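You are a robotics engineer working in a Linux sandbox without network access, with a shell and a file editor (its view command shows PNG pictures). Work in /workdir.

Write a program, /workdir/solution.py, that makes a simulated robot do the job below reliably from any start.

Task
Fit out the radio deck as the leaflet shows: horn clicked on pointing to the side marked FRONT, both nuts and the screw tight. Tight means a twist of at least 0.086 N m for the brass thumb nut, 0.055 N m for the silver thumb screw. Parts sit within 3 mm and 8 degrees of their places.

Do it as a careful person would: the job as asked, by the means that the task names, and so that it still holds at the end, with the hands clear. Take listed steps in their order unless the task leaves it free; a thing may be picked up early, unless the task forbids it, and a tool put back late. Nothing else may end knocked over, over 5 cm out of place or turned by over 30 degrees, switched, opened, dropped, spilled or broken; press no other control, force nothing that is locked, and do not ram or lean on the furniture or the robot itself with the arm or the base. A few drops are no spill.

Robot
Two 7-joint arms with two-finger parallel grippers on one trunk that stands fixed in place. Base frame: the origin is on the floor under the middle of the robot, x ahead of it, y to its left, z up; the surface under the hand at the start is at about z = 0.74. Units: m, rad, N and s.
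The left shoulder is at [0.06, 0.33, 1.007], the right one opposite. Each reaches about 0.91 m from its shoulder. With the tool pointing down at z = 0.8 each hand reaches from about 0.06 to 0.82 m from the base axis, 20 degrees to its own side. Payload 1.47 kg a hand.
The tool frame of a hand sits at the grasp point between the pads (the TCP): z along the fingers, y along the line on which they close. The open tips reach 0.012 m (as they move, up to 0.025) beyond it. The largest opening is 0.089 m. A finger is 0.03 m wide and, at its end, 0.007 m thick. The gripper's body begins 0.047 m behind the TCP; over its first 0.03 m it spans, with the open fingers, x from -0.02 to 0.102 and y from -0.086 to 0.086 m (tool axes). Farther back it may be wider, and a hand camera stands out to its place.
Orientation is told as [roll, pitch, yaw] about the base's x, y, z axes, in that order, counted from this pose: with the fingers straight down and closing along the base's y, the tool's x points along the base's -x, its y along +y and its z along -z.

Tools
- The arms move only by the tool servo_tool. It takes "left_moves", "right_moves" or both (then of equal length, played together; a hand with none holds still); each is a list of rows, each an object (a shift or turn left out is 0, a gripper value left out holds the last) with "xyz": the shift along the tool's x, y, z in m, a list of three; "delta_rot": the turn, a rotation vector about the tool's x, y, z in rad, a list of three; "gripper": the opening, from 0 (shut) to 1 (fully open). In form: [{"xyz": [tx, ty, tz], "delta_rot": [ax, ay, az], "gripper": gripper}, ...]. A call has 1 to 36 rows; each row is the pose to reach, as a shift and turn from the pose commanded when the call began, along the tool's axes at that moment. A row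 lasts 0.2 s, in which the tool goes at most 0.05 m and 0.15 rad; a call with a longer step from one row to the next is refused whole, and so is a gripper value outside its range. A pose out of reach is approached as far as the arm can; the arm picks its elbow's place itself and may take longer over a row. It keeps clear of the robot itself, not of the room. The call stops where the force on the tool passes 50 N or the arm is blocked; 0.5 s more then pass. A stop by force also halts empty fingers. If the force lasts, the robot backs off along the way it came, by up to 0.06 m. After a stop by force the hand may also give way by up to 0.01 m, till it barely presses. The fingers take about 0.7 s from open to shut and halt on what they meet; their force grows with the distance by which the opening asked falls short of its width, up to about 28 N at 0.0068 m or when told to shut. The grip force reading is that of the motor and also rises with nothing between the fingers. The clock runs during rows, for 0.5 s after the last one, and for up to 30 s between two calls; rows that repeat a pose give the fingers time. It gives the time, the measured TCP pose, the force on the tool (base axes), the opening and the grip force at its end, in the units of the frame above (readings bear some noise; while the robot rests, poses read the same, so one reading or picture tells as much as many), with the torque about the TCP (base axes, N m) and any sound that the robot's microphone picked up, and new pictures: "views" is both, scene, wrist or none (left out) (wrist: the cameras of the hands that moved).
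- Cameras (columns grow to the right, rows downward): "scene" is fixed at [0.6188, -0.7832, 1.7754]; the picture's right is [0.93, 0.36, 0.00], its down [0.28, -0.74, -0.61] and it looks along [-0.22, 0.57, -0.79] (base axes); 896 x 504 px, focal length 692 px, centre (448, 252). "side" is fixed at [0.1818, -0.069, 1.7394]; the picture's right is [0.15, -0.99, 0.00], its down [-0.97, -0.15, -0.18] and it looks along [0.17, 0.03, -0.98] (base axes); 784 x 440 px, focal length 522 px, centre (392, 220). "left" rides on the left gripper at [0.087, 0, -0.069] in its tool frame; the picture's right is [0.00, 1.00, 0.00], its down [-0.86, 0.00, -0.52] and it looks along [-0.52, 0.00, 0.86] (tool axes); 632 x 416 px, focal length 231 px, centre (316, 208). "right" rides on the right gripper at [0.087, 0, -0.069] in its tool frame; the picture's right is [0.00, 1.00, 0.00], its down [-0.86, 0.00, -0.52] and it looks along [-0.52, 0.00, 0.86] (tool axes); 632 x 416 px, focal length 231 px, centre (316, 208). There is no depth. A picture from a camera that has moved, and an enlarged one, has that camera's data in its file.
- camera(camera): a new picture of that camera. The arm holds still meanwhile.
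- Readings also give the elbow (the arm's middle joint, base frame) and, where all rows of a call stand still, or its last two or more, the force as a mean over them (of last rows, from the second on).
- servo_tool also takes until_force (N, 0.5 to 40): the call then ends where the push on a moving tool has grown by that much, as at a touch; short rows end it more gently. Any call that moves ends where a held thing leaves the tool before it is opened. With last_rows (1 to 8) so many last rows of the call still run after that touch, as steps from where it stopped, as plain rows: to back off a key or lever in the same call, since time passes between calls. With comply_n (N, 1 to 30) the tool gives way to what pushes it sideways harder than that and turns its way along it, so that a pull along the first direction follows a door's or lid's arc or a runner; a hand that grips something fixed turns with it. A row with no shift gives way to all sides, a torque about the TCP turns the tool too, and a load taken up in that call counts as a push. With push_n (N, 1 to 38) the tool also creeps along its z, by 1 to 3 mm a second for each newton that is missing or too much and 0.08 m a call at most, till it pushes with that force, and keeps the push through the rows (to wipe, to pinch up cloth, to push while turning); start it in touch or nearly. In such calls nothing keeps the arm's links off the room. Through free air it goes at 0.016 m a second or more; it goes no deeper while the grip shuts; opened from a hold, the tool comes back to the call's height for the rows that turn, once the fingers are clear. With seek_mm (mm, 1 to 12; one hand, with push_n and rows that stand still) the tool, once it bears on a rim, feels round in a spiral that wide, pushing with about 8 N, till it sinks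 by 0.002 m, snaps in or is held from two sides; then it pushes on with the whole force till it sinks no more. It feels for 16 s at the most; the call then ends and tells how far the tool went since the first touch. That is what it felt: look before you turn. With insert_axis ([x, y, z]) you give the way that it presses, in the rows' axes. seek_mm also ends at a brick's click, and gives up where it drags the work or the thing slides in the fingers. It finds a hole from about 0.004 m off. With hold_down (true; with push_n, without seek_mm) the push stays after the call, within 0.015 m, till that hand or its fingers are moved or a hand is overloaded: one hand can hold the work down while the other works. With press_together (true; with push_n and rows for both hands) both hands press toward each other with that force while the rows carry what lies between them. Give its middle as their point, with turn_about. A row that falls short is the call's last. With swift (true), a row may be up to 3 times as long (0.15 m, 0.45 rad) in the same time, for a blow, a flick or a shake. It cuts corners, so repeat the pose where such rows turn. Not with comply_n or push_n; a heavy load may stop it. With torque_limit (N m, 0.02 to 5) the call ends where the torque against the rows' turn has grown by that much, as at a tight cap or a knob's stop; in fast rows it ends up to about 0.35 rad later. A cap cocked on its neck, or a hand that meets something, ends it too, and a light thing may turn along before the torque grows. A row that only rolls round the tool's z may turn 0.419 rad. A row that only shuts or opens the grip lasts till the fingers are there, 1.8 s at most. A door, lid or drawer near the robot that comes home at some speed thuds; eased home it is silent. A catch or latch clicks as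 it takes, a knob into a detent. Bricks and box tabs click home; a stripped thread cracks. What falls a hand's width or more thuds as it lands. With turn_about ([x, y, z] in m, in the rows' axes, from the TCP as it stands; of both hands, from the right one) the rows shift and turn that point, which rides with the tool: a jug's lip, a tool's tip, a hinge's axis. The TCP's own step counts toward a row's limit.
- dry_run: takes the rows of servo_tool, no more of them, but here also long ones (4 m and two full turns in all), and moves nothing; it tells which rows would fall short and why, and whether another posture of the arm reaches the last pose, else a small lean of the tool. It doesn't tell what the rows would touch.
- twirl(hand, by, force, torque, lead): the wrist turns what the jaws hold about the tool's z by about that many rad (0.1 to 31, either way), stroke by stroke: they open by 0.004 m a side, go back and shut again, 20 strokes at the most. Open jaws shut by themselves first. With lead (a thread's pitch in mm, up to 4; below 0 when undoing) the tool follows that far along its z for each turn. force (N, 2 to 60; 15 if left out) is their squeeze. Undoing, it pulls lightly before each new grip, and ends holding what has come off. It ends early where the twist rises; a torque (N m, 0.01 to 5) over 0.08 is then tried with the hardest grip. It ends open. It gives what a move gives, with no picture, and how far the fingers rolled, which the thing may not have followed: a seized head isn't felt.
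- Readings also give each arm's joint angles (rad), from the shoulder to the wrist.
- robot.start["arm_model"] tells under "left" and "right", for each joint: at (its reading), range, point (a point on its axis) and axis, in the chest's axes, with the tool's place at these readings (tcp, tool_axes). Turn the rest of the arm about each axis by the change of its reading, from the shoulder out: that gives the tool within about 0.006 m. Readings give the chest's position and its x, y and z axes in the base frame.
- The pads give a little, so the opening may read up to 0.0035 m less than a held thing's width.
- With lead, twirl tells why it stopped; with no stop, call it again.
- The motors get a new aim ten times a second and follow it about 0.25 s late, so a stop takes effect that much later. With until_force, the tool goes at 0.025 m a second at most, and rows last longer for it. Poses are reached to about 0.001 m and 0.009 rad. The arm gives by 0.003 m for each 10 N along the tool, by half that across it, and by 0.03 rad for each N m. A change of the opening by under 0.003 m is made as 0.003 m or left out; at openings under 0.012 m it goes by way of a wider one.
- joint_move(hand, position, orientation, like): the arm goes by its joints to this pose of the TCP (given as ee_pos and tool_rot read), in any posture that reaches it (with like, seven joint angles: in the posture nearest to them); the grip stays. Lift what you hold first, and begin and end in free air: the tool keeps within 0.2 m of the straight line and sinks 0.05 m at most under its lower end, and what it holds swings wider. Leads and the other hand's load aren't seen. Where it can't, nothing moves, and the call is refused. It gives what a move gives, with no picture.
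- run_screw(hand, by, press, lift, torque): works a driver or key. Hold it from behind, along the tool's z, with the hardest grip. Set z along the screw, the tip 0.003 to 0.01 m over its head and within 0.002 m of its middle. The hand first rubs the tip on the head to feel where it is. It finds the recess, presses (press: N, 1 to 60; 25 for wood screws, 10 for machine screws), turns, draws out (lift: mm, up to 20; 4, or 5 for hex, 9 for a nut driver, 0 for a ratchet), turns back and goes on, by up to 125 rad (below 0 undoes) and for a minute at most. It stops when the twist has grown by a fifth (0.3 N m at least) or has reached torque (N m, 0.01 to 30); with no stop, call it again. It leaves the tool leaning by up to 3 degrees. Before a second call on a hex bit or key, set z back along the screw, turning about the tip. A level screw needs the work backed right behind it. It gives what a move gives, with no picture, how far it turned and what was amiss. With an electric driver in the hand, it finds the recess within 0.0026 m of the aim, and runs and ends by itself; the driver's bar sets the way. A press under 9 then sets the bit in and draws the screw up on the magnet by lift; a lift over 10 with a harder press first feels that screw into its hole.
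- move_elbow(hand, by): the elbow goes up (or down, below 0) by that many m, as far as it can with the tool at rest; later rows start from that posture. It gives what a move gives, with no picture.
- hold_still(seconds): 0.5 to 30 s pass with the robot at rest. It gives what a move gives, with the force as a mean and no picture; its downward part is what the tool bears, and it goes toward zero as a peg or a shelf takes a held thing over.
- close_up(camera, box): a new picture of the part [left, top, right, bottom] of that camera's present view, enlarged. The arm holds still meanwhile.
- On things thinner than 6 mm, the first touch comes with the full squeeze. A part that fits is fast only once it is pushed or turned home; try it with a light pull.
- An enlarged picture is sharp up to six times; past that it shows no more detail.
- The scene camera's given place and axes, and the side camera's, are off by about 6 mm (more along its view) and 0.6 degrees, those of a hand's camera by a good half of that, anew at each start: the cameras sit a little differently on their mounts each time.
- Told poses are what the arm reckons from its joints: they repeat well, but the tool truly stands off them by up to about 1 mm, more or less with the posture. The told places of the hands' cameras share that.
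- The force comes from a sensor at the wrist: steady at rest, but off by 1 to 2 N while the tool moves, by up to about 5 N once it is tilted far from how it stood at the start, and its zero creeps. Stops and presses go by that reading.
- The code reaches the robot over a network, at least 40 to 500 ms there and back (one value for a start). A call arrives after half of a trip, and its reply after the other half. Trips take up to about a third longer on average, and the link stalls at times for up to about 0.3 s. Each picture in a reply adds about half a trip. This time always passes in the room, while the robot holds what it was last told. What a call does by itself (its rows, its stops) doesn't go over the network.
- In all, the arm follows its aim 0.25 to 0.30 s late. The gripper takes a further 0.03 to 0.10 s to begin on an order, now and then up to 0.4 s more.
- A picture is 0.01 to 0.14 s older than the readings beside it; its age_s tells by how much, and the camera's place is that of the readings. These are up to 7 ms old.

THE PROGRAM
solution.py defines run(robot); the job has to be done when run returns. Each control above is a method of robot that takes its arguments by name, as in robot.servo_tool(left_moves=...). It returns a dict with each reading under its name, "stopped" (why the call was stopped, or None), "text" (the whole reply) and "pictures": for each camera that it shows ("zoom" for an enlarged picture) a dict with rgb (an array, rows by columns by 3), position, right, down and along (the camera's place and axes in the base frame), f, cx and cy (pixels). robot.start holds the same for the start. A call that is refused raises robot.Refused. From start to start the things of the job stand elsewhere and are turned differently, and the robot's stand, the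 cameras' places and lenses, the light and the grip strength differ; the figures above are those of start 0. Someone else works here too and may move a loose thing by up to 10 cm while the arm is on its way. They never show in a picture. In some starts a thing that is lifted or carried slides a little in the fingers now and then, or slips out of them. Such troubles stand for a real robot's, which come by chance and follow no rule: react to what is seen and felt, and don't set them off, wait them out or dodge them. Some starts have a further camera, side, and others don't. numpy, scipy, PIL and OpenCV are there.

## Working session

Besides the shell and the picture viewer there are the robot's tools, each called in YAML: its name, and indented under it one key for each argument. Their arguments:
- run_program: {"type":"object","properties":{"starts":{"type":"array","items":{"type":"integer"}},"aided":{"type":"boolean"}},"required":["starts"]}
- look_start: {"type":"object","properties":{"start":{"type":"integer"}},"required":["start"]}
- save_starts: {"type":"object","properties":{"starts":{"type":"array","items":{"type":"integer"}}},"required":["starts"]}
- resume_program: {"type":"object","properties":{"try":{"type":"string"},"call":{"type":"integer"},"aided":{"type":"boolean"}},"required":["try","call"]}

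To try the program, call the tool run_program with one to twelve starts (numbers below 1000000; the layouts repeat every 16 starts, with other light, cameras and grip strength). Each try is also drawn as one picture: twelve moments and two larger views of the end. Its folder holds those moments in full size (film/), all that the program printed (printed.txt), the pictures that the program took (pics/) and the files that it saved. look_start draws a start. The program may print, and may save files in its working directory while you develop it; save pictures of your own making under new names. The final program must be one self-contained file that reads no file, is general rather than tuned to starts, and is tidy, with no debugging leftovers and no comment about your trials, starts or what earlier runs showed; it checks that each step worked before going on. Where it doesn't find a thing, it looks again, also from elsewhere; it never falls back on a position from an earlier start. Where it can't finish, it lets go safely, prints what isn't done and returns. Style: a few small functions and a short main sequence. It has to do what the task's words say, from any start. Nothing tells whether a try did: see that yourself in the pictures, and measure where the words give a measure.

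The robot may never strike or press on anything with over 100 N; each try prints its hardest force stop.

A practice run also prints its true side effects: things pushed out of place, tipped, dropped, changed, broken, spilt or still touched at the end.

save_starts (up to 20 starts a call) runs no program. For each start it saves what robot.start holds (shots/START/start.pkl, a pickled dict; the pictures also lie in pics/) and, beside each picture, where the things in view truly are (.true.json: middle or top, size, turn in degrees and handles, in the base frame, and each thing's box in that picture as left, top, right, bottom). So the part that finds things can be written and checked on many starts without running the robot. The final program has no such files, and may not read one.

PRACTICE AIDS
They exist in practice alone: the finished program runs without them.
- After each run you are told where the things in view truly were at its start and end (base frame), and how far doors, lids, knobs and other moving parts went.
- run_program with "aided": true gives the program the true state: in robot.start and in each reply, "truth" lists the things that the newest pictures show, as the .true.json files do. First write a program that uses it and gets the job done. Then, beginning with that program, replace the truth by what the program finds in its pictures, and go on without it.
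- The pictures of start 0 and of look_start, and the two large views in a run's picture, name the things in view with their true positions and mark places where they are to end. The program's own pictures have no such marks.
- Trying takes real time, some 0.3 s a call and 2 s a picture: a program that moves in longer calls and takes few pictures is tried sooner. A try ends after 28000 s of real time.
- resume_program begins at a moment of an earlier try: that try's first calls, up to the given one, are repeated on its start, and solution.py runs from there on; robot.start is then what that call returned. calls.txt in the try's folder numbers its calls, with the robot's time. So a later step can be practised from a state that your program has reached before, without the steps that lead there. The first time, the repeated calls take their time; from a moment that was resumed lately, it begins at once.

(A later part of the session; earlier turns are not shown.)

```bash
cd /workdir; cat src/j_carry.py src/k_fit.py
```

```text
# ---------------------------------------------------------------- taking, carrying and lining up

def backed(T, by):
    return T @ pose((0, 0, -by))


def above(part, tool):
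    """The tool pose drawn back from a grasp until the finger tips are well clear of the part."""
    return backed(tool, tip_reach(0.02) - apply(inv(tool) @ part.pose, part.shape.points)[:, 2].min() + 0.016)


def viewpoint(hand, relief, part, tool, opening):
    """The pose over a grasp to look from; more upright where the camera would be too low to judge distance."""
    points = np.vstack([finger_points(opening), body_points(opening)])
    for share in (1, 0.7, 0.4) if tool[2, 0] < -0.3 else ():
        T = above(part, turned(tool, share * swing(tool[:3, 2], -UP), part.place))
        if hand.strain(T) < 2 and relief.gap(relief.near, T, points) > 6 * MM:
            return T
    return above(part, tool)


def approach(job, part):
    """Brings a hand over the part, looking again until it lies where the plan has it."""
    for _ in range(7):
        if part.pose is None:
            search(job, [part], job.hand.tool[:3, 3])
        if part.pose is None:
            raise Trouble("it is nowhere to be seen")
        hand, grasp, goal, seated = plan(job.hands, job.relief(without=part), part)
        planned, relief, opening = part.pose, job.relief(), part.widths[grasp] + ROOM_TO_TAKE
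        bring_out(job, hand, relief)
        travel(hand, viewpoint(hand, relief, part, planned @ part.grasps[grasp], opening), relief, opening=opening)
        recognise(job, part, hand, part.place)
        if part.pose is not None and np.less(part.offset(part.pose, planned), (0.004, 0.1)).all():
            part.pose = part.like(part.pose, planned)
            return hand, grasp, goal, seated
    raise Trouble("it does not stay where it was seen")


def take(hand, part, grasp):
    """Goes down round the part, shuts the fingers and lifts it."""
    tool = part.pose @ part.grasps[grasp]
    start = above(part, tool)
    glide(hand, [start] * 2)
    if not hand.straight(tool, 0.004, until_force=6):
        hand.straight(raised(hand.tool, 0.7 * MM))
    short = inv(hand.read_pose()) @ tool
    if abs(short[2, 3]) < 2 * MM:
        hand.grip(0)
        if -0.004 < hand.width - part.widths[grasp] < 0.003:
            part.grasp, hand.gripped = grasp, hand.width
            part.held = pose(short[:3, 3] * (1, 0, 1), turn_of(short) * Y) @ inv(part.grasps[grasp])
            return lift(hand, part, 0.025)
        hand.grip(part.widths[grasp] + ROOM_TO_TAKE)
    part.misses.append(tool)
    hand.straight(start)
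    raise Trouble("the fingers did not get round it")


def lift(hand, part, by):
    """Lifts the held part, or lets it go where it holds on to something."""
    if not hand.straight(raised(hand.tool, by), 0.005, until_force=8):
        let_go(hand, part)
        raise Trouble("it does not come loose")


def end_on(hand, part):
    """Whether the camera looks along the axis of a round part in the fingers, and so can't tell how deep it sits."""
    ray = unit(apply(part.held, part.middle) - hand.mount[:3, 3])
    return part.round and abs(ray @ part.held[:3, 2]) > 0.93


def see_held(hand, part):
    """Finds how the part sits in the fingers. Tells whether it was made out."""
    picture = hand.picture(apply(hand.tool @ part.held, part.middle), part.radius + 0.005)
    guess = hand.tool @ part.held
    axes, spread = hand.tool[:3, :3], (0.002, 0.0004, 0.001, 0.01, 0.08, 0.02)
    if end_on(hand, part):
        axes, spread = guess[:3, :3], (0.002, 0.002, 0.00001, 0.0005, 0.0005, 0.001)
    T, found = fit_pose(part.shape, picture, guess, spread, (5, 2), axes)
    part.pose = part.like(T, guess) if found.mean() > 0.5 else guess
    part.held = inv(hand.tool) @ part.pose
    return found.mean() > 0.5


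def check_held(hand, part):
    if not see_held(hand, part):
        raise Trouble("it is not in the fingers as it should be")


def see_deck(job, hand, point):
    """Anchors the hand afresh to the deck round a point."""
    picture = job.screen(hand.picture(point, 0.05), DECK)
    for slack, slides in ((1, (4, 2)), (4, (16, 6, 3))):
        spread = (0.002 * slack, 0.002 * slack, 0.0005, 0.001, 0.001, 0.01 * slack)
        deck, found = fit_pose(DECK, picture, np.eye(4), spread, slides)
        if found.mean() > 0.55:
            return hand.anchor(deck)


def carry(job, hand, part, goal):
    travel(hand, goal @ inv(part.held), job.relief(without=part), apply(part.held, part.shape.points[::5]), 0.012)


def line_up(job, hand, part, goal, tries):
    """Brings the held part to a pose over the deck, by eye."""
    for _ in range(tries):
        check_held(hand, part)
        see_deck(job, hand, goal[:3, 3])
        now = hand.tool @ part.held
        by = inv(now) @ part.like(goal, now)
        off = norm(apply(by, part.shape.points) - part.shape.points).max()
        if off < 0.6 * MM:
            return
        gain = 1 if off > 2 * MM else 0.6
        hand.straight(now @ pose(gain * by[:3, 3], gain * turn_of(by)) @ inv(part.held), 0.005)


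def let_go(hand, part, room=ROOM_TO_LEAVE):
    part.pose, part.held, hand.gripped = hand.read_pose() @ part.held, None, 0
    hand.grip(hand.width + room)
    hand.straight(above(part, hand.tool), 0.008)


def set_down(job, hand, part, goal):
    carry(job, hand, part, raised(goal, 0.012))
    see_held(hand, part)
    hand.straight(raised(part.like(goal, part.pose), -0.004) @ inv(part.held), 0.002, until_force=3)
    let_go(hand, part, ROOM_TO_TAKE)


def fetch(job, part):
    """Gets the part into a grasp that suits its seat, setting it down on the way if need be."""
    for _ in range(5):
        hand, grasp, goal, seated = approach(job, part)
        take(hand, part, grasp)
        check_held(hand, part)
        if seated:
            return hand, goal
        set_down(job, hand, part, goal)
    raise Trouble("no grasp was found that suits its seat")


def gauge(hand, part):
    """Touches the horn beside its hole with the screw's tip, to learn how far the screw stands out of the fingers."""
    start = hand.tool
    hand.straight(pose(-3.8 * MM * Y) @ start)
    if hand.straight(raised(hand.tool, -0.016), 0.0015, until_force=2):
        raise Trouble("its tip does not meet the horn")
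    tip = hand.read_pose() @ part.held
    part.held = inv(hand.read_pose()) @ raised(tip, part.entry - tip[2, 3])
    hand.straight(raised(hand.tool, 0.003))


def insert(job, hand, part, seat):
    """Lowers the held part into its seat. Where it catches, the hand gives way sideways, feels round, and looks again."""
    def height():
        return (hand.read_pose() @ part.held)[2, 3]
    ready = raised(seat, part.entry + 1 * MM - seat[2, 3])
    over = pose(part.lead_in) @ ready
    carry(job, hand, part, over)
    for _ in range(3):
        line_up(job, hand, part, over, 1)
        if end_on(hand, part):
            gauge(hand, part)
        line_up(job, hand, part, ready, 4)
        hand.straight(raised(hand.tool, seat[2, 3] - height() - 1.5 * MM), 0.002, until_force=3)
        for feel in ({"comply_n": 1}, {"seek_mm": 2}):
            if height() > part.inside:
                hand.press(5, **feel)
        check_held(hand, part)
        if height() < part.inside:
            return
        lift(hand, part, over[2, 3] - height())
    raise Trouble("it does not go in")


def measure(job, hand, part, level):
    """Looks for a part in its seat, at a level or as high as it was let go. Returns its pose, or None."""
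    seat = part.like(part.seat, part.pose)
    see_deck(job, hand, seat[:3, 3])
    picture = job.screen(hand.picture(apply(seat, part.middle), part.radius + 0.009), part)
    guesses = [raised(seat, z - seat[2, 3]) for z in {level, part.level}]
    T, found = max((fit_pose(part.shape, picture, guess, (0.001, 0.001, 0.003, 0.02, 0.02, 0.1), (4, 2))
                    for guess in guesses), key=lambda fit: fit[1].mean())
    return T if found.mean() > (0.55 if likeness(part.shape, picture, T) > 0.15 else 0.8) else None


def step_round(job, hand, part):
    """Brings the hand upright over a part's seat, with the camera on another side."""
    yaw, top = yaw_of(hand.tool @ DOWN), apply(part.seat, part.shape.points)[:, 2].max()
    views = [flat(*part.seat[:2, 3], top + 0.04, yaw + turn) @ DOWN for turn in (-1.0, 1.0)]
    travel(hand, min(views, key=hand.strain), job.relief(), margin=0.008)


# ---------------------------------------------------------------- the steps of the leaflet

NUT_TWIST, SCREW_TWIST = 0.086, 0.055


def sits(part, T, level):
    """Whether a pose is one in the part's seat. What is yet to be fastened must be turned the more exactly."""
    shift, turn = T[:3, 3] - part.seat[:3, 3], turn_of(inv(part.like(part.seat, T)) @ T)
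    limits = (0.2, 0.2, 0.07 if level > part.home else 0.12)
    return norm(shift[:2]) < 2.5 * MM and shift[2] < 1.7 * MM and (abs(turn) < limits).all()


def check_seat(job, hand, part, level):
    """Makes sure by eye, from up to three sides, that a part sits in its seat and no higher than a level."""
    for look in range(3):
        if look:
            step_round(job, hand, part)
        T = measure(job, hand, part, level)
        part.seated = T is not None and sits(part, T, level)
        if part.seated and T[2, 3] < level + 1.7 * MM:
            part.pose = flat(*T[:2, 3], level, yaw_of(T))
            return
    raise Trouble("it is not all the way down" if part.seated else "it does not sit in its seat")


def aim_at_spline(job, servo, horn):
    """The servo has play in its well; the horn goes where its spline has come to stand."""
    T = measure(job, job.hand, servo, servo.home)
    horn.seat[:2, 3] = apply(servo.pose if T is None else T, (-0.01, 0, 0.044))[:2]


def put_on(job, part):
    hand, seat = fetch(job, part)
    insert(job, hand, part, seat)
    let_go(hand, part)
    check_seat(job, hand, part, part.level)


def stand_over(job, part, tips, opening, yaws):
    """Brings the handier arm upright over a seat. Returns it, and its pose with the finger tips at a height."""
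    relief = job.relief()
    stands = [flat(*part.seat[:2, 3], tips + tip_reach(opening), yaw) @ DOWN for yaw in yaws]
    hand, stand = min(((hand, T) for hand in job.hands for T in stands),
                      key=lambda pair: 0.5 * pair[0].parked + pair[0].strain(pair[1]) + 0.2 * abs(pair[0].roll(pair[1])))
    bring_out(job, hand, relief)
    travel(hand, raised(stand, 0.022), relief, margin=0.006, opening=max(opening, 0.018))
    see_deck(job, hand, part.place)
    return hand, stand


def click_on(job, horn):
    """Presses on the horn's hub with the shut fingers, harder and harder until it snaps onto the spline."""
    hand, stand = stand_over(job, horn, 0.068, 0, YAWS)
    hand.grip(0)
    hand.straight(stand, 0.005)
    hand.straight(raised(stand, -0.008), 0.002, until_force=2)
    snapped = any("snap" in hand.press(force, comply_n=1) for force in (12, 22, 28, 34))
    top = hand.tool[2, 3] - tip_reach(0)
    glide(hand, [raised(stand, 0.02)])
    hand.grip(0.025)
    check_seat(job, hand, horn, horn.home)
    if not snapped and top > horn.entry + 3.2 * MM:
        horn.seated = False
        raise Trouble("it does not click on")


def wind_back(hand, stand, yaw, opening):
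    """Opens the fingers, centres them afresh and turns them to a yaw."""
    now = yaw_of(inv(stand) @ hand.tool)
    hand.follow([hand.tool, stand @ flat(0, 0, 0, now)], opening)
    hand.twist(yaw - now, opening)


def turn_home(hand, stand, opening, sweep, twist):
    """Turns what stands between the fingers, stroke by stroke, until it resists. Returns the twist that was felt."""
    felt = []
    for _ in range(int(60 / sweep)):
        wind_back(hand, stand, -sweep / 2, opening)
        idle = hand.read("ft_torque")[2]
        hand.twist(sweep, 0, torque_limit=1.25 * twist)
        felt.append(idle - hand.read("ft_torque")[2])
        if sum(np.greater(felt, 0.7 * twist)) == 2 or hand.width < opening - 0.008:
            break
    return max(felt)


def tighten(job, part, tips, sweep, twist):
    """Turns a nut or the screw home with the finger tips at a height, and on until it bears well over twist."""
    opening = part.widths[0] + 0.005
    hand, stand = stand_over(job, part, tips, opening, YAWS if sweep > 1 else (0, np.pi))
    if not hand.straight(stand, 0.003, until_force=5):
        raise Trouble("the fingers do not get round it")
    felt, reached = turn_home(hand, stand, opening, sweep, twist), False
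    for _ in range(3 if felt > 0.7 * twist else 0):
        wind_back(hand, stand, -0.3, opening)
        reached = "torque asked" in (hand.call("twirl", by=0.6, force=30, torque=twist + 0.035)["stopped"] or "")
        if reached:
            break
    wind_back(hand, stand, 0, opening)
    glide(hand, [raised(stand, 0.022)])
    check_seat(job, hand, part, part.home)
    if not reached and felt < 1.15 * twist:
        raise Trouble("it does not come tight")


def put_aside(job, hand, part):
    """Sets a held part down on the board, to be taken afresh."""
    relief = job.relief(without=part)
    stops = stops_for(part, relief, part.rests)
    costs = [grasp_costs([hand], relief, part, T, ROOM_TO_TAKE)[0, part.grasp] + part.offset(T, part.pose)[1] for T in stops]
    set_down(job, hand, part, stops[np.argmin(costs)] if np.isfinite(min(costs)) else
             pose(flat(*free_spots(relief, part.radius)[0], 0, 0)[:3, 3]) @ part.resting(pose(turn=turn_of(part.pose))))


def withdraw(job, part):
    """After a failed step: puts down what is still in the fingers, opens them and draws the hand up."""
    hand = job.hand
    if part.held is not None:
        hand.gripped = 0
        hand.grip(0)
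        if hand.width > 2 * MM:
            lift(hand, part, 0.02)
            return put_aside(job, hand, part)
        part.pose, part.held = None, None
    hand.grip(max(hand.width + 0.004, 0.018))
    hand.straight(raised(hand.tool, 0.03))


def fit(job, part, fasten=None, *settings):
    """Puts a part on and fastens it, with fresh tries after trouble."""
    for _ in range(6):
        try:
            if part.held is not None:
                withdraw(job, part)
            if not part.seated:
                put_on(job, part)
            if fasten:
                fasten(job, part, *settings)
            part.done = True
            return
        except (Trouble, job.hand.robot.Refused) as trouble:
            print(f"{part.name}: {trouble}")
            with suppress(Trouble):
                withdraw(job, part)
    raise Trouble(f"the {part.name} could not be fitted")


def assemble(job):
    servo, clamp, first_nut, second_nut, horn, screw, pack = job.parts
    find_deck(job)
    for hand in job.hands:
        calibrate(job, hand)
    search(job, job.parts, job.hand.tool[:3, 3])
    fit(job, servo)
    fit(job, clamp)
    fit(job, first_nut, tighten, 0.0543, 2.6, NUT_TWIST)
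    fit(job, second_nut, tighten, 0.0543, 0.72, NUT_TWIST)  # short strokes, for the servo's boss stands close by
    aim_at_spline(job, servo, horn)
    fit(job, horn, click_on)
    screw.seat[:2, 3] = horn.pose[:2, 3]
    fit(job, screw, tighten, 0.0655, 2.6, SCREW_TWIST)
    fit(job, pack)


def run(robot):
    job = Job(robot)
    try:
        assemble(job)
    except (Trouble, robot.Refused) as trouble:
        print(f"Stopped: {trouble}. Not done: {', '.join(part.name for part in job.parts if not part.done)}.")
    with suppress(Trouble, robot.Refused):
        park(job.hand, job.relief())
```

```bash
cd /workdir; cat src/b_shape.py src/c_models.py src/d_fit.py
```

```text
# ---------------------------------------------------------------- shapes (drawn in mm)

class Shape:
    """Edges and coloured marks to look for in pictures, and the convex solids that can hide them."""

    def __init__(self, spacing):
        self.spacing = spacing
        self.points, self.tangents = np.zeros((0, 3)), np.zeros((0, 3))
        self.solids, self.rounds, self.marks = [], [], {}

    def add(self, points, tangents):
        self.points = np.vstack([self.points, points * MM])
        self.tangents = np.vstack([self.tangents, tangents])

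    def mark(self, colour, *groups):
        self.marks[colour] = np.vstack(groups) * MM

    def count(self, length, least):
        return max(least, int(length / self.spacing))

    def line(self, a, b):
        a, b = np.array(a, float), np.array(b, float)
        n = self.count(norm(b - a), 1)
        self.add(a + np.outer((np.arange(n) + 1) / (n + 1), b - a), np.tile(unit(b - a), (n, 1)))

    def path(self, corners, z):
        for a, b in zip(corners[:-1], corners[1:]):
            self.line((*a, z), (*b, z))

    def outline(self, corners, z):
        self.path([*corners, corners[0]], z)

    def ring(self, x, y, r, z):
        count = self.count(2 * np.pi * r, 16)
        self.add(circle(x, y, r, z, count), np.cross(UP, circle(0, 0, 1, 0, count)))

    def solid(self, corners, z0, z1):
        sides = unit(np.roll(corners, -1, 0) - corners)
        out = np.c_[sides[:, 1], -sides[:, 0]]
        planes = np.c_[out, 0 * out[:, 0], (out * corners).sum(1) * MM]
        self.solids.append(np.vstack([planes, [0, 0, 1, z1 * MM], [0, 0, -1, -z0 * MM]]))

    def prism(self, corners, z0, z1, foot=True):
        corners = np.array(corners, float)
        self.solid(corners, z0, z1)
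        self.outline(corners, z1)
        if foot:
            self.outline(corners, z0)
        for c in corners:
            self.line((*c, z0), (*c, z1))

    def box(self, x0, x1, y0, y1, z0, z1, foot=True):
        self.prism(rectangle(x0, x1, y0, y1), z0, z1, foot)

    def cylinder(self, x, y, r, z0, z1, foot=True, top=True):
        self.solid(circle(x, y, r, 0, 20)[:, :2], z0, z1)
        self.rounds.append((x * MM, y * MM, r * MM, np.linspace(z0, z1, self.count(z1 - z0, 2) + 2)[1:-1] * MM))
        for z in [z0] * foot + [z1] * top:
            self.ring(x, y, r, z)

    def edges(self, eye):
        """All edge points and their directions, with the contours of round parts as seen from eye."""
        points, tangents = [self.points], [self.tangents]
        for x, y, r, zs in self.rounds:
            away = np.arctan2(eye[1] - y, eye[0] - x)
            half = np.arccos(min(1.0, r / np.hypot(eye[1] - y, eye[0] - x)))
            for a in (away - half, away + half):
                points.append(np.c_[x + r * np.cos(a) + 0 * zs, y + r * np.sin(a) + 0 * zs, zs])
                tangents.append(np.tile(UP, (len(zs), 1)))
        return np.vstack(points), np.vstack(tangents)

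    def depth(self, eye, points, grow=-0.06 * MM):
        """How far along the way from each point to eye (0 to 1) the last solid is left; 0 if none is met."""
        depth = np.zeros(len(points))
        for planes in self.solids:
            gap = planes[:, 3] + grow - points @ planes[:, :3].T
            rate = (eye - points) @ planes[:, :3].T
            t = gap / np.where(abs(rate) < 1e-12, 1e-12, rate)
            enter = np.where(rate <= -1e-12, t, 0).max(1).clip(0)
            leave = np.where(rate > -1e-12, t, 1).min(1)
            depth = np.maximum(depth, leave * (enter < leave))
        return depth


def circle(x, y, r, z, count=12):
    a = np.linspace(0, 2 * np.pi, count, endpoint=False)
    return np.c_[x + r * np.cos(a), y + r * np.sin(a), z + 0 * a]


def grid(xs, ys, zs):
    return np.stack(np.meshgrid(xs, ys, zs), -1).reshape(-1, 3)


def rectangle(x0, x1, y0, y1):
    return np.array([(x0, y0), (x1, y0), (x1, y1), (x0, y1)], float)


def rounded(half, y0, y1, r=3.0):
    a = np.radians([0, 30, 60, 90])
    arc = r * np.c_[np.cos(a), np.sin(a)]
    return np.vstack([(half - r, y0 + r) + arc[:, ::-1] * (1, -1), (half - r, y1 - r) + arc,
                      (r - half, y1 - r) + arc[:, ::-1] * (-1, 1), (r - half, y0 + r) - arc])


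def deck_shape():
    """x runs from the servo's well to the tray; FRONT is on the side of -y."""
    s = Shape(1.3)
    s.box(-100, 100, -40, 40, 2, 11.1, foot=False)
    s.box(-96.1, 94.1, -29.9, 29.9, 11.1, 14.2, foot=False)
    s.outline(rectangle(-70.7, -25.7, -39.7, -30.7), 11.2)
    s.box(-9.2, -6.8, -26.7, 26.7, 14.3, 28.5, foot=False)
    s.box(91.7, 94.1, -26.7, 26.7, 14.3, 28.5, foot=False)
    s.solid(rectangle(-6.8, 91.7, -24.3, 24.3), 14.3, 17.8)
    for d in (-1, 1):
        s.box(*sorted((-48 + d * 21.1, -48 + d * 28.4)), -13.55, 13.55, 14.3, 42, foot=False)
        s.box(*sorted((-48 + d * 28.4, -48 + d * 41.15)), -13.55, 13.55, 14.3, 44.2, foot=False)
        s.box(-69.1, -26.9, *sorted((d * 11.85, d * 13.55)), 14.3, 30, foot=False)
        s.box(-9.2, 94.1, *sorted((d * 24.3, d * 26.7)), 14.3, 28.5, foot=False)
        s.cylinder(-48 + d * 35, 0, 2.08, 44.2, 55, foot=False, top=False)
        s.ring(-91.3, d * 26.1, 0.95, 16.5)
        s.ring(-17.9, d * 26.1, 0.95, 16.5)
    return s


def servo_shape():
    s = Shape(0.9)
    s.box(-20.1, 20.1, -9.85, 9.85, 0.3, 37.5)
    s.cylinder(-10, 0, 6.9, 37.5, 39.4, foot=False)
    s.cylinder(-10, 0, 2.8, 39.4, 44.2, foot=False)
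    s.ring(-10, 0, 1.3, 44.2)
    s.solid(circle(0, 0, 3.2, 0)[:, :2], 37.5, 44.2)  # the fingers must keep out of here
    s.outline(rectangle(-20.1, 20.1, -9.85, 9.85), 6.7)
    s.outline(rectangle(-20.1, 20.1, -9.85, 9.85), 24.8)
    for d in (-1, 1):
        s.box(*sorted((d * 20.1, d * 27.35)), -9.3, 9.3, 26.3, 28.5)
        s.ring(d * 24.07, -5, 2.25, 28.7)
        s.ring(d * 24.07, 5, 2.25, 28.7)
    s.mark("grey", grid([0, 8, 16], [-6, 0, 6], [0.3, 37.5]), grid([-14, 0, 14], [-9.85, 9.85], [31, 35]))
    s.mark("yellow", circle(-10, 0, 2.1, 44.2), circle(-10, 0, 2.8, 42))
    return s


def clamp_shape():
    s = Shape(1.0)
    for d in (-1, 1):
        s.solid(rectangle(*sorted((d * 20.9, d * 42.1)), -15, 15), 0.15, 4.85)
        s.solid(rectangle(-42.1, 42.1, *sorted((d * 10.57, d * 15))), 0.15, 4.85)
        for z in (0.15, 4.85):
            s.ring(d * 35.1, 0, 2.58, z)
    for z in (0.15, 4.85):
        s.outline(rectangle(-42.1, 42.1, -15, 15), z)
        s.outline(rectangle(-20.9, 20.9, -10.57, 10.57), z)
    s.mark("blue", grid([-38, -27, 27, 38], [-10, 10], [0.15, 4.85]), grid([-10, 10], [-12.8, 12.8], [0.15, 4.85]))
    return s


def nut_shape():
    s = Shape(0.5)
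    s.cylinder(0, 0, 7.02, 0, 9)
    s.ring(0, 0, 2.17, 0)
    s.ring(0, 0, 2.17, 9)
    s.mark("yellow", circle(0, 0, 4.6, 0), circle(0, 0, 4.6, 9), circle(0, 0, 7.02, 4.5))
    return s


def horn_shape():
    s = Shape(0.6)
    s.cylinder(0, 0, 7.05, 0.2, 7.5)
    s.prism([(-3.5, -28.8), (3.5, -28.8), (5.28, -3), (-5.28, -3)], 2.4, 7.3)
    s.ring(0, 0, 1.62, 7.5)
    s.ring(0, -19.04, 1.45, 7.3)
    s.ring(0, -24.57, 1.45, 7.3)
    s.mark("red", circle(0, 0, 5.3, 7.5), circle(0, 0, 7.05, 4), grid([-2.7, 2.7], [-10, -15, -22], [2.4, 7.3]))
    return s


def screw_shape():
    s = Shape(0.45)
    s.cylinder(0, 0, 6.3, 10.7, 18.6)
    s.cylinder(0, 0, 5.77, 18.6, 19.1, foot=False)
    s.cylinder(0, 0, 3.5, 7.5, 10.7, top=False)
    s.cylinder(0, 0, 1.2, 0.2, 7.5, top=False)
    s.mark("grey", circle(0, 0, 4.5, 19.1), circle(0, 0, 4.9, 10.7), circle(0, 0, 6.3, 15), circle(0, 0, 1.2, 3, 6))
    return s


def pack_shape():
    s = Shape(1.3)
    s.box(-47.8, 47.8, -23.35, 23.35, 0.3, 24.5)
    s.line((-47.8, 9, 24.5), (47.8, 9, 24.5))
    s.ring(42.1, 1.8, 2.7, 24.5)
    s.ring(42.1, -13.3, 2.7, 24.5)
    along = [-40, -30, -10, 10, 30, 40]
    s.mark("yellow", grid(along, [11.5, 21], [24.5]), grid(along, [-15, 0, 15], [0.3]), grid(along, [-23.35, 23.35], [12]))
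    s.mark("grey", grid(along[:-1], [-20, -12, 5], [24.5]))
    return s


def finger_shape():
    """x across the finger, y up from its tip, z outward from the face of its pad."""
    s = Shape(0.7)
    pad, plate = rounded(14.6, 1.25, 36), rounded(15.6, 0, 38)
    s.solid(pad, 0.2, 2.3)
    s.solid(plate, 2.3, 7.3)
    s.solid(rounded(8.2, 6, 50), 7.3, 14)
    for corners, z in ((pad, 0.2), (plate, 7.3)):
        s.path([(-corners[3, 0], 27), *corners[12:], *corners[:4], (corners[3, 0], 27)], z)
    s.line((14.7, 0.9, 2.3), (14.7, 0.9, 7.3))
    return s


def tip_reach(width):
    """How far the finger tips lie beyond the TCP at an opening; they swing on links of 55 mm."""
    return np.sqrt(0.055 ** 2 - (width / 2 - 0.0089) ** 2) - 0.0304


def finger_poses(width):
    return [flat(0, 0, 0, side) @ pose((0, width / 2, tip_reach(width)), (-np.pi / 2, 0, 0)) for side in (0, np.pi)]


def board_shape():
    """The board under the deck, with the rests of the clamp and the horn, and the screw's holder."""
    s = Shape(5.0)
    s.box(-301, 301, -111, 111, -10, 0)
    s.box(-246.5, -240.5, 22.5, 68.5, 0, 8)
    s.box(-192, -186, 22.5, 68.5, 0, 8)
    s.box(-141, -129, 36.5, 42.5, 0, 2.5)
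    s.cylinder(-135, 62, 2.5, 0, 3)
    s.box(138, 142, -52, -48, 0, 1.5)
    for side in (-1, 1):
        s.box(*sorted((140 + 2.4 * side, 140 + 6 * side)), -55, -45, 0, 9)
        s.box(135, 145, *sorted((2.4 * side - 50, 6 * side - 50)), 0, 9)
    return s


DECK, BOARD, FINGER = deck_shape(), board_shape(), finger_shape()


# ---------------------------------------------------------------- pictures and edge fitting

class Picture:
    """An image with its lens and the pose of its camera (x right, y down, z along the view)."""

    def __init__(self, data, frame=np.eye(4)):
        self.rgb = np.asarray(data["rgb"])
        self.f, self.centre = data["f"], np.array([data["cx"], data["cy"]]) - 0.5
        self.size = np.array(self.rgb.shape[1::-1])
        self.told = pose(data["position"])
        axes = np.array([data["right"], data["down"], data["along"]]).T
        self.told[:3, :3] = Rotation.from_matrix(axes).as_matrix()
        self.camera = self.told = frame @ self.told
        self.screens, self.fields = [], {}
        self.smooth = cv2.GaussianBlur(self.rgb.astype(np.float32), (0, 0), 0.9)

    def pixels(self, local):
        return self.f * local[..., :2] / np.maximum(local[..., 2:], 1e-3) + self.centre

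    def project(self, points):
        return self.pixels(apply(inv(self.camera), points))

    def at_height(self, uv, z):
        """Where the rays through these pixels meet a level."""
        rays = np.concatenate([(uv - self.centre) / self.f, np.ones_like(uv[..., :1])], -1) @ self.camera[:3, :3].T
        return self.camera[:3, 3] + rays * (z - self.camera[2, 3]) / np.minimum(rays[..., 2:], -1e-3)

    def inside(self, uv, margin=3):
        return ((uv > margin) & (uv < self.size - 1 - margin)).all(-1)

    def screened(self, points):
        """Which points are covered by the hand or by another known thing."""
        hidden = np.zeros(len(points), bool)
        for shape, T, grow in self.screens:
            hidden |= shape.depth(apply(inv(T), self.camera[:3, 3]), apply(inv(T), points), grow) > 0
        return hidden


def sample(image, uv):
    uv = uv.astype(np.float32)
    return cv2.remap(image, uv[..., 0], uv[..., 1], cv2.INTER_LINEAR, borderMode=cv2.BORDER_REPLICATE)


def visible_edges(shape, picture, seen):
    """The shape's edge points in view, none twice in a place, with their pixels and normals; seen is its pose in the camera."""
    eye = inv(seen)[:3, 3]
    points, tangents = shape.edges(eye)
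    uv = picture.pixels(apply(seen, points))
    along = picture.pixels(apply(seen, points + 0.1 * MM * tangents)) - uv
    keep = picture.inside(uv) & (norm(along) > 0.03 * MM * picture.f / norm(eye))
    keep[keep] = (shape.depth(eye, points[keep]) == 0) & ~picture.screened(apply(picture.camera @ seen, points[keep]))
    cells = np.floor(uv[keep] * norm(eye) / (0.8 * shape.spacing * MM * picture.f)) @ (1, 4096)
    keep = np.flatnonzero(keep)[np.sort(np.unique(cells, return_index=True)[1])]
    return points[keep], uv[keep], unit(along[keep])[:, ::-1] * (1, -1)


def nearest_edges(picture, uv, normals, reach):
    """The offset along each normal (pixels) of the likeliest edge within reach, and its contrast."""
    step = max(0.5, reach / 12)
    offsets = np.arange(-np.ceil(reach / step) - 2, np.ceil(reach / step) + 3) * step
    across = uv[:, None] + offsets[:, None] * normals[:, None]
    side = (normals[:, ::-1] * (1, -1))[:, None] * max(1.5, step)
    profile = sum(sample(picture.smooth, across + k * side) for k in (-1, 0, 1)) / 3
    slope = norm(profile[:, 2:] - profile[:, :-2]) / (2 * min(step, 1.0))
    before, peak, after = slope[:, :-2], slope[:, 1:-1], slope[:, 2:]
    worth = np.sqrt(peak) * np.exp(-0.7 * (offsets[2:-2] / reach) ** 2) * (peak >= before) * (peak > after)
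    best = np.arange(len(uv)), worth.argmax(1)
    bend = np.minimum(before[best] - 2 * peak[best] + after[best], -1e-6)
    fine = np.clip(0.5 * (before[best] - after[best]) / bend, -0.5, 0.5)
    return offsets[2:-2][best[1]] + fine * step, peak[best] * (worth[best] > 0)


def edge_field(smooth, blur):
    """Per pixel, the direction of the edge as (cos, sin) of its doubled angle, faded where it is weak."""
    gx, gy = (cv2.Sobel(smooth, cv2.CV_32F, dx, 1 - dx, scale=1 / 8) for dx in (1, 0))
    xx, yy, xy = (gx * gx).sum(2), (gy * gy).sum(2), (gx * gy).sum(2)
    return cv2.GaussianBlur(np.dstack([xx - yy, 2 * xy]) / (xx + yy + 25)[..., None], (0, 0), blur)


def doubled(normals):
    return np.c_[normals[:, 0] ** 2 - normals[:, 1] ** 2, 2 * normals[:, 0] * normals[:, 1]]


def best_slide(picture, uv, normals, reach):
    """The shift, up to reach pixels, that lays most of the points on edges of their direction, and its score."""
    step = 2 ** max(0, int(np.log2(reach / 8)))
    if step not in picture.fields:
        picture.fields[step] = edge_field(picture.smooth, 0.7 * step)
    ticks = np.arange(-int(reach / step), int(reach / step) + 1) * step
    shifts = np.stack(np.meshgrid(ticks, ticks), -1).reshape(-1, 2)
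    some = slice(None, None, 1 + len(uv) // 400)
    score = (sample(picture.fields[step], uv[some] + shifts[:, None]) * doubled(normals[some])).sum(2).mean(1)
    return shifts[score.argmax()], score.max() * len(uv)


def fit_edges(views, seen_at, spread, slides, reaches=(1.5, 1.5, 1.0, 1.0, 0.7, 0.5, 0.4)):
    """Finds the unknowns x (zero at first, give or take spread) that lay shapes' edges on pictures.

    views are pairs of shape and picture, and seen_at(x) gives each shape's pose in its camera. The shapes are
    first slid whole by up to slides, then each edge point looks for its edge within reaches (all in mm).
    Also returns, for each edge point in view, whether it was found.
    """
    spread = np.array(spread, float)
    x = np.zeros(len(spread))
    for stage, reach in enumerate([*slides, *reaches]):
        poses = seen_at(x)
        nudged = [seen_at(x + 1e-6 * e) for e in np.eye(len(x))]
        rows, misses, weights, found = [], [], [], []
        for k, (shape, picture) in enumerate(views):
            points, uv, normals = visible_edges(shape, picture, poses[k])
            if len(points) < 5:
                continue
            scale = picture.f * MM / np.median(apply(poses[k], points)[:, 2])
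            if stage < len(slides):
                offset = normals @ best_slide(picture, uv, normals, reach * scale)[0]
                contrast = np.full(len(uv), 9.0)
            else:
                offset, contrast = nearest_edges(picture, uv, normals, max(1.5, reach * scale))
            rows.append(np.array([((picture.pixels(apply(n[k], points)) - uv) * normals).sum(1)
                                  for n in nudged]).T / (1e-6 * scale))
            misses.append(offset / scale)
            weights.append(contrast ** 2 / (contrast ** 2 + 9) * min(1.0, scale / 4) ** 2)
            found.append((contrast > 2) & (abs(offset) < max(0.9, 0.3 * scale)))
        if not rows:
            return x, np.zeros(1, bool)
        J, miss, weight = np.vstack(rows), np.concatenate(misses), np.concatenate(weights)
        dx = np.zeros(len(x))
        for _ in range(6):
            w = weight / (1 + ((miss - J @ dx) / (0.3 * reach)) ** 2) / max(0.6, reach) ** 2
            dx = np.linalg.solve((J.T * w) @ J + np.diag(spread ** -2), (J.T * w) @ miss - x / spread ** 2)
        x = x + dx
    return x, np.concatenate(found)


def fit_pose(shape, picture, guess, spread, slides, axes=np.eye(3), **options):
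    """A shape's pose near a guess, and which of its edges were found; spread is along and about the axes."""
    middle = apply(guess, shape.points.mean(0))

    def moved(x):
        return pose(axes @ x[:3]) @ turned(guess, axes @ x[3:], middle)
    x, found = fit_edges([(shape, picture)], lambda x: [inv(picture.camera) @ moved(x)], spread, slides, **options)
    return moved(x), found
```

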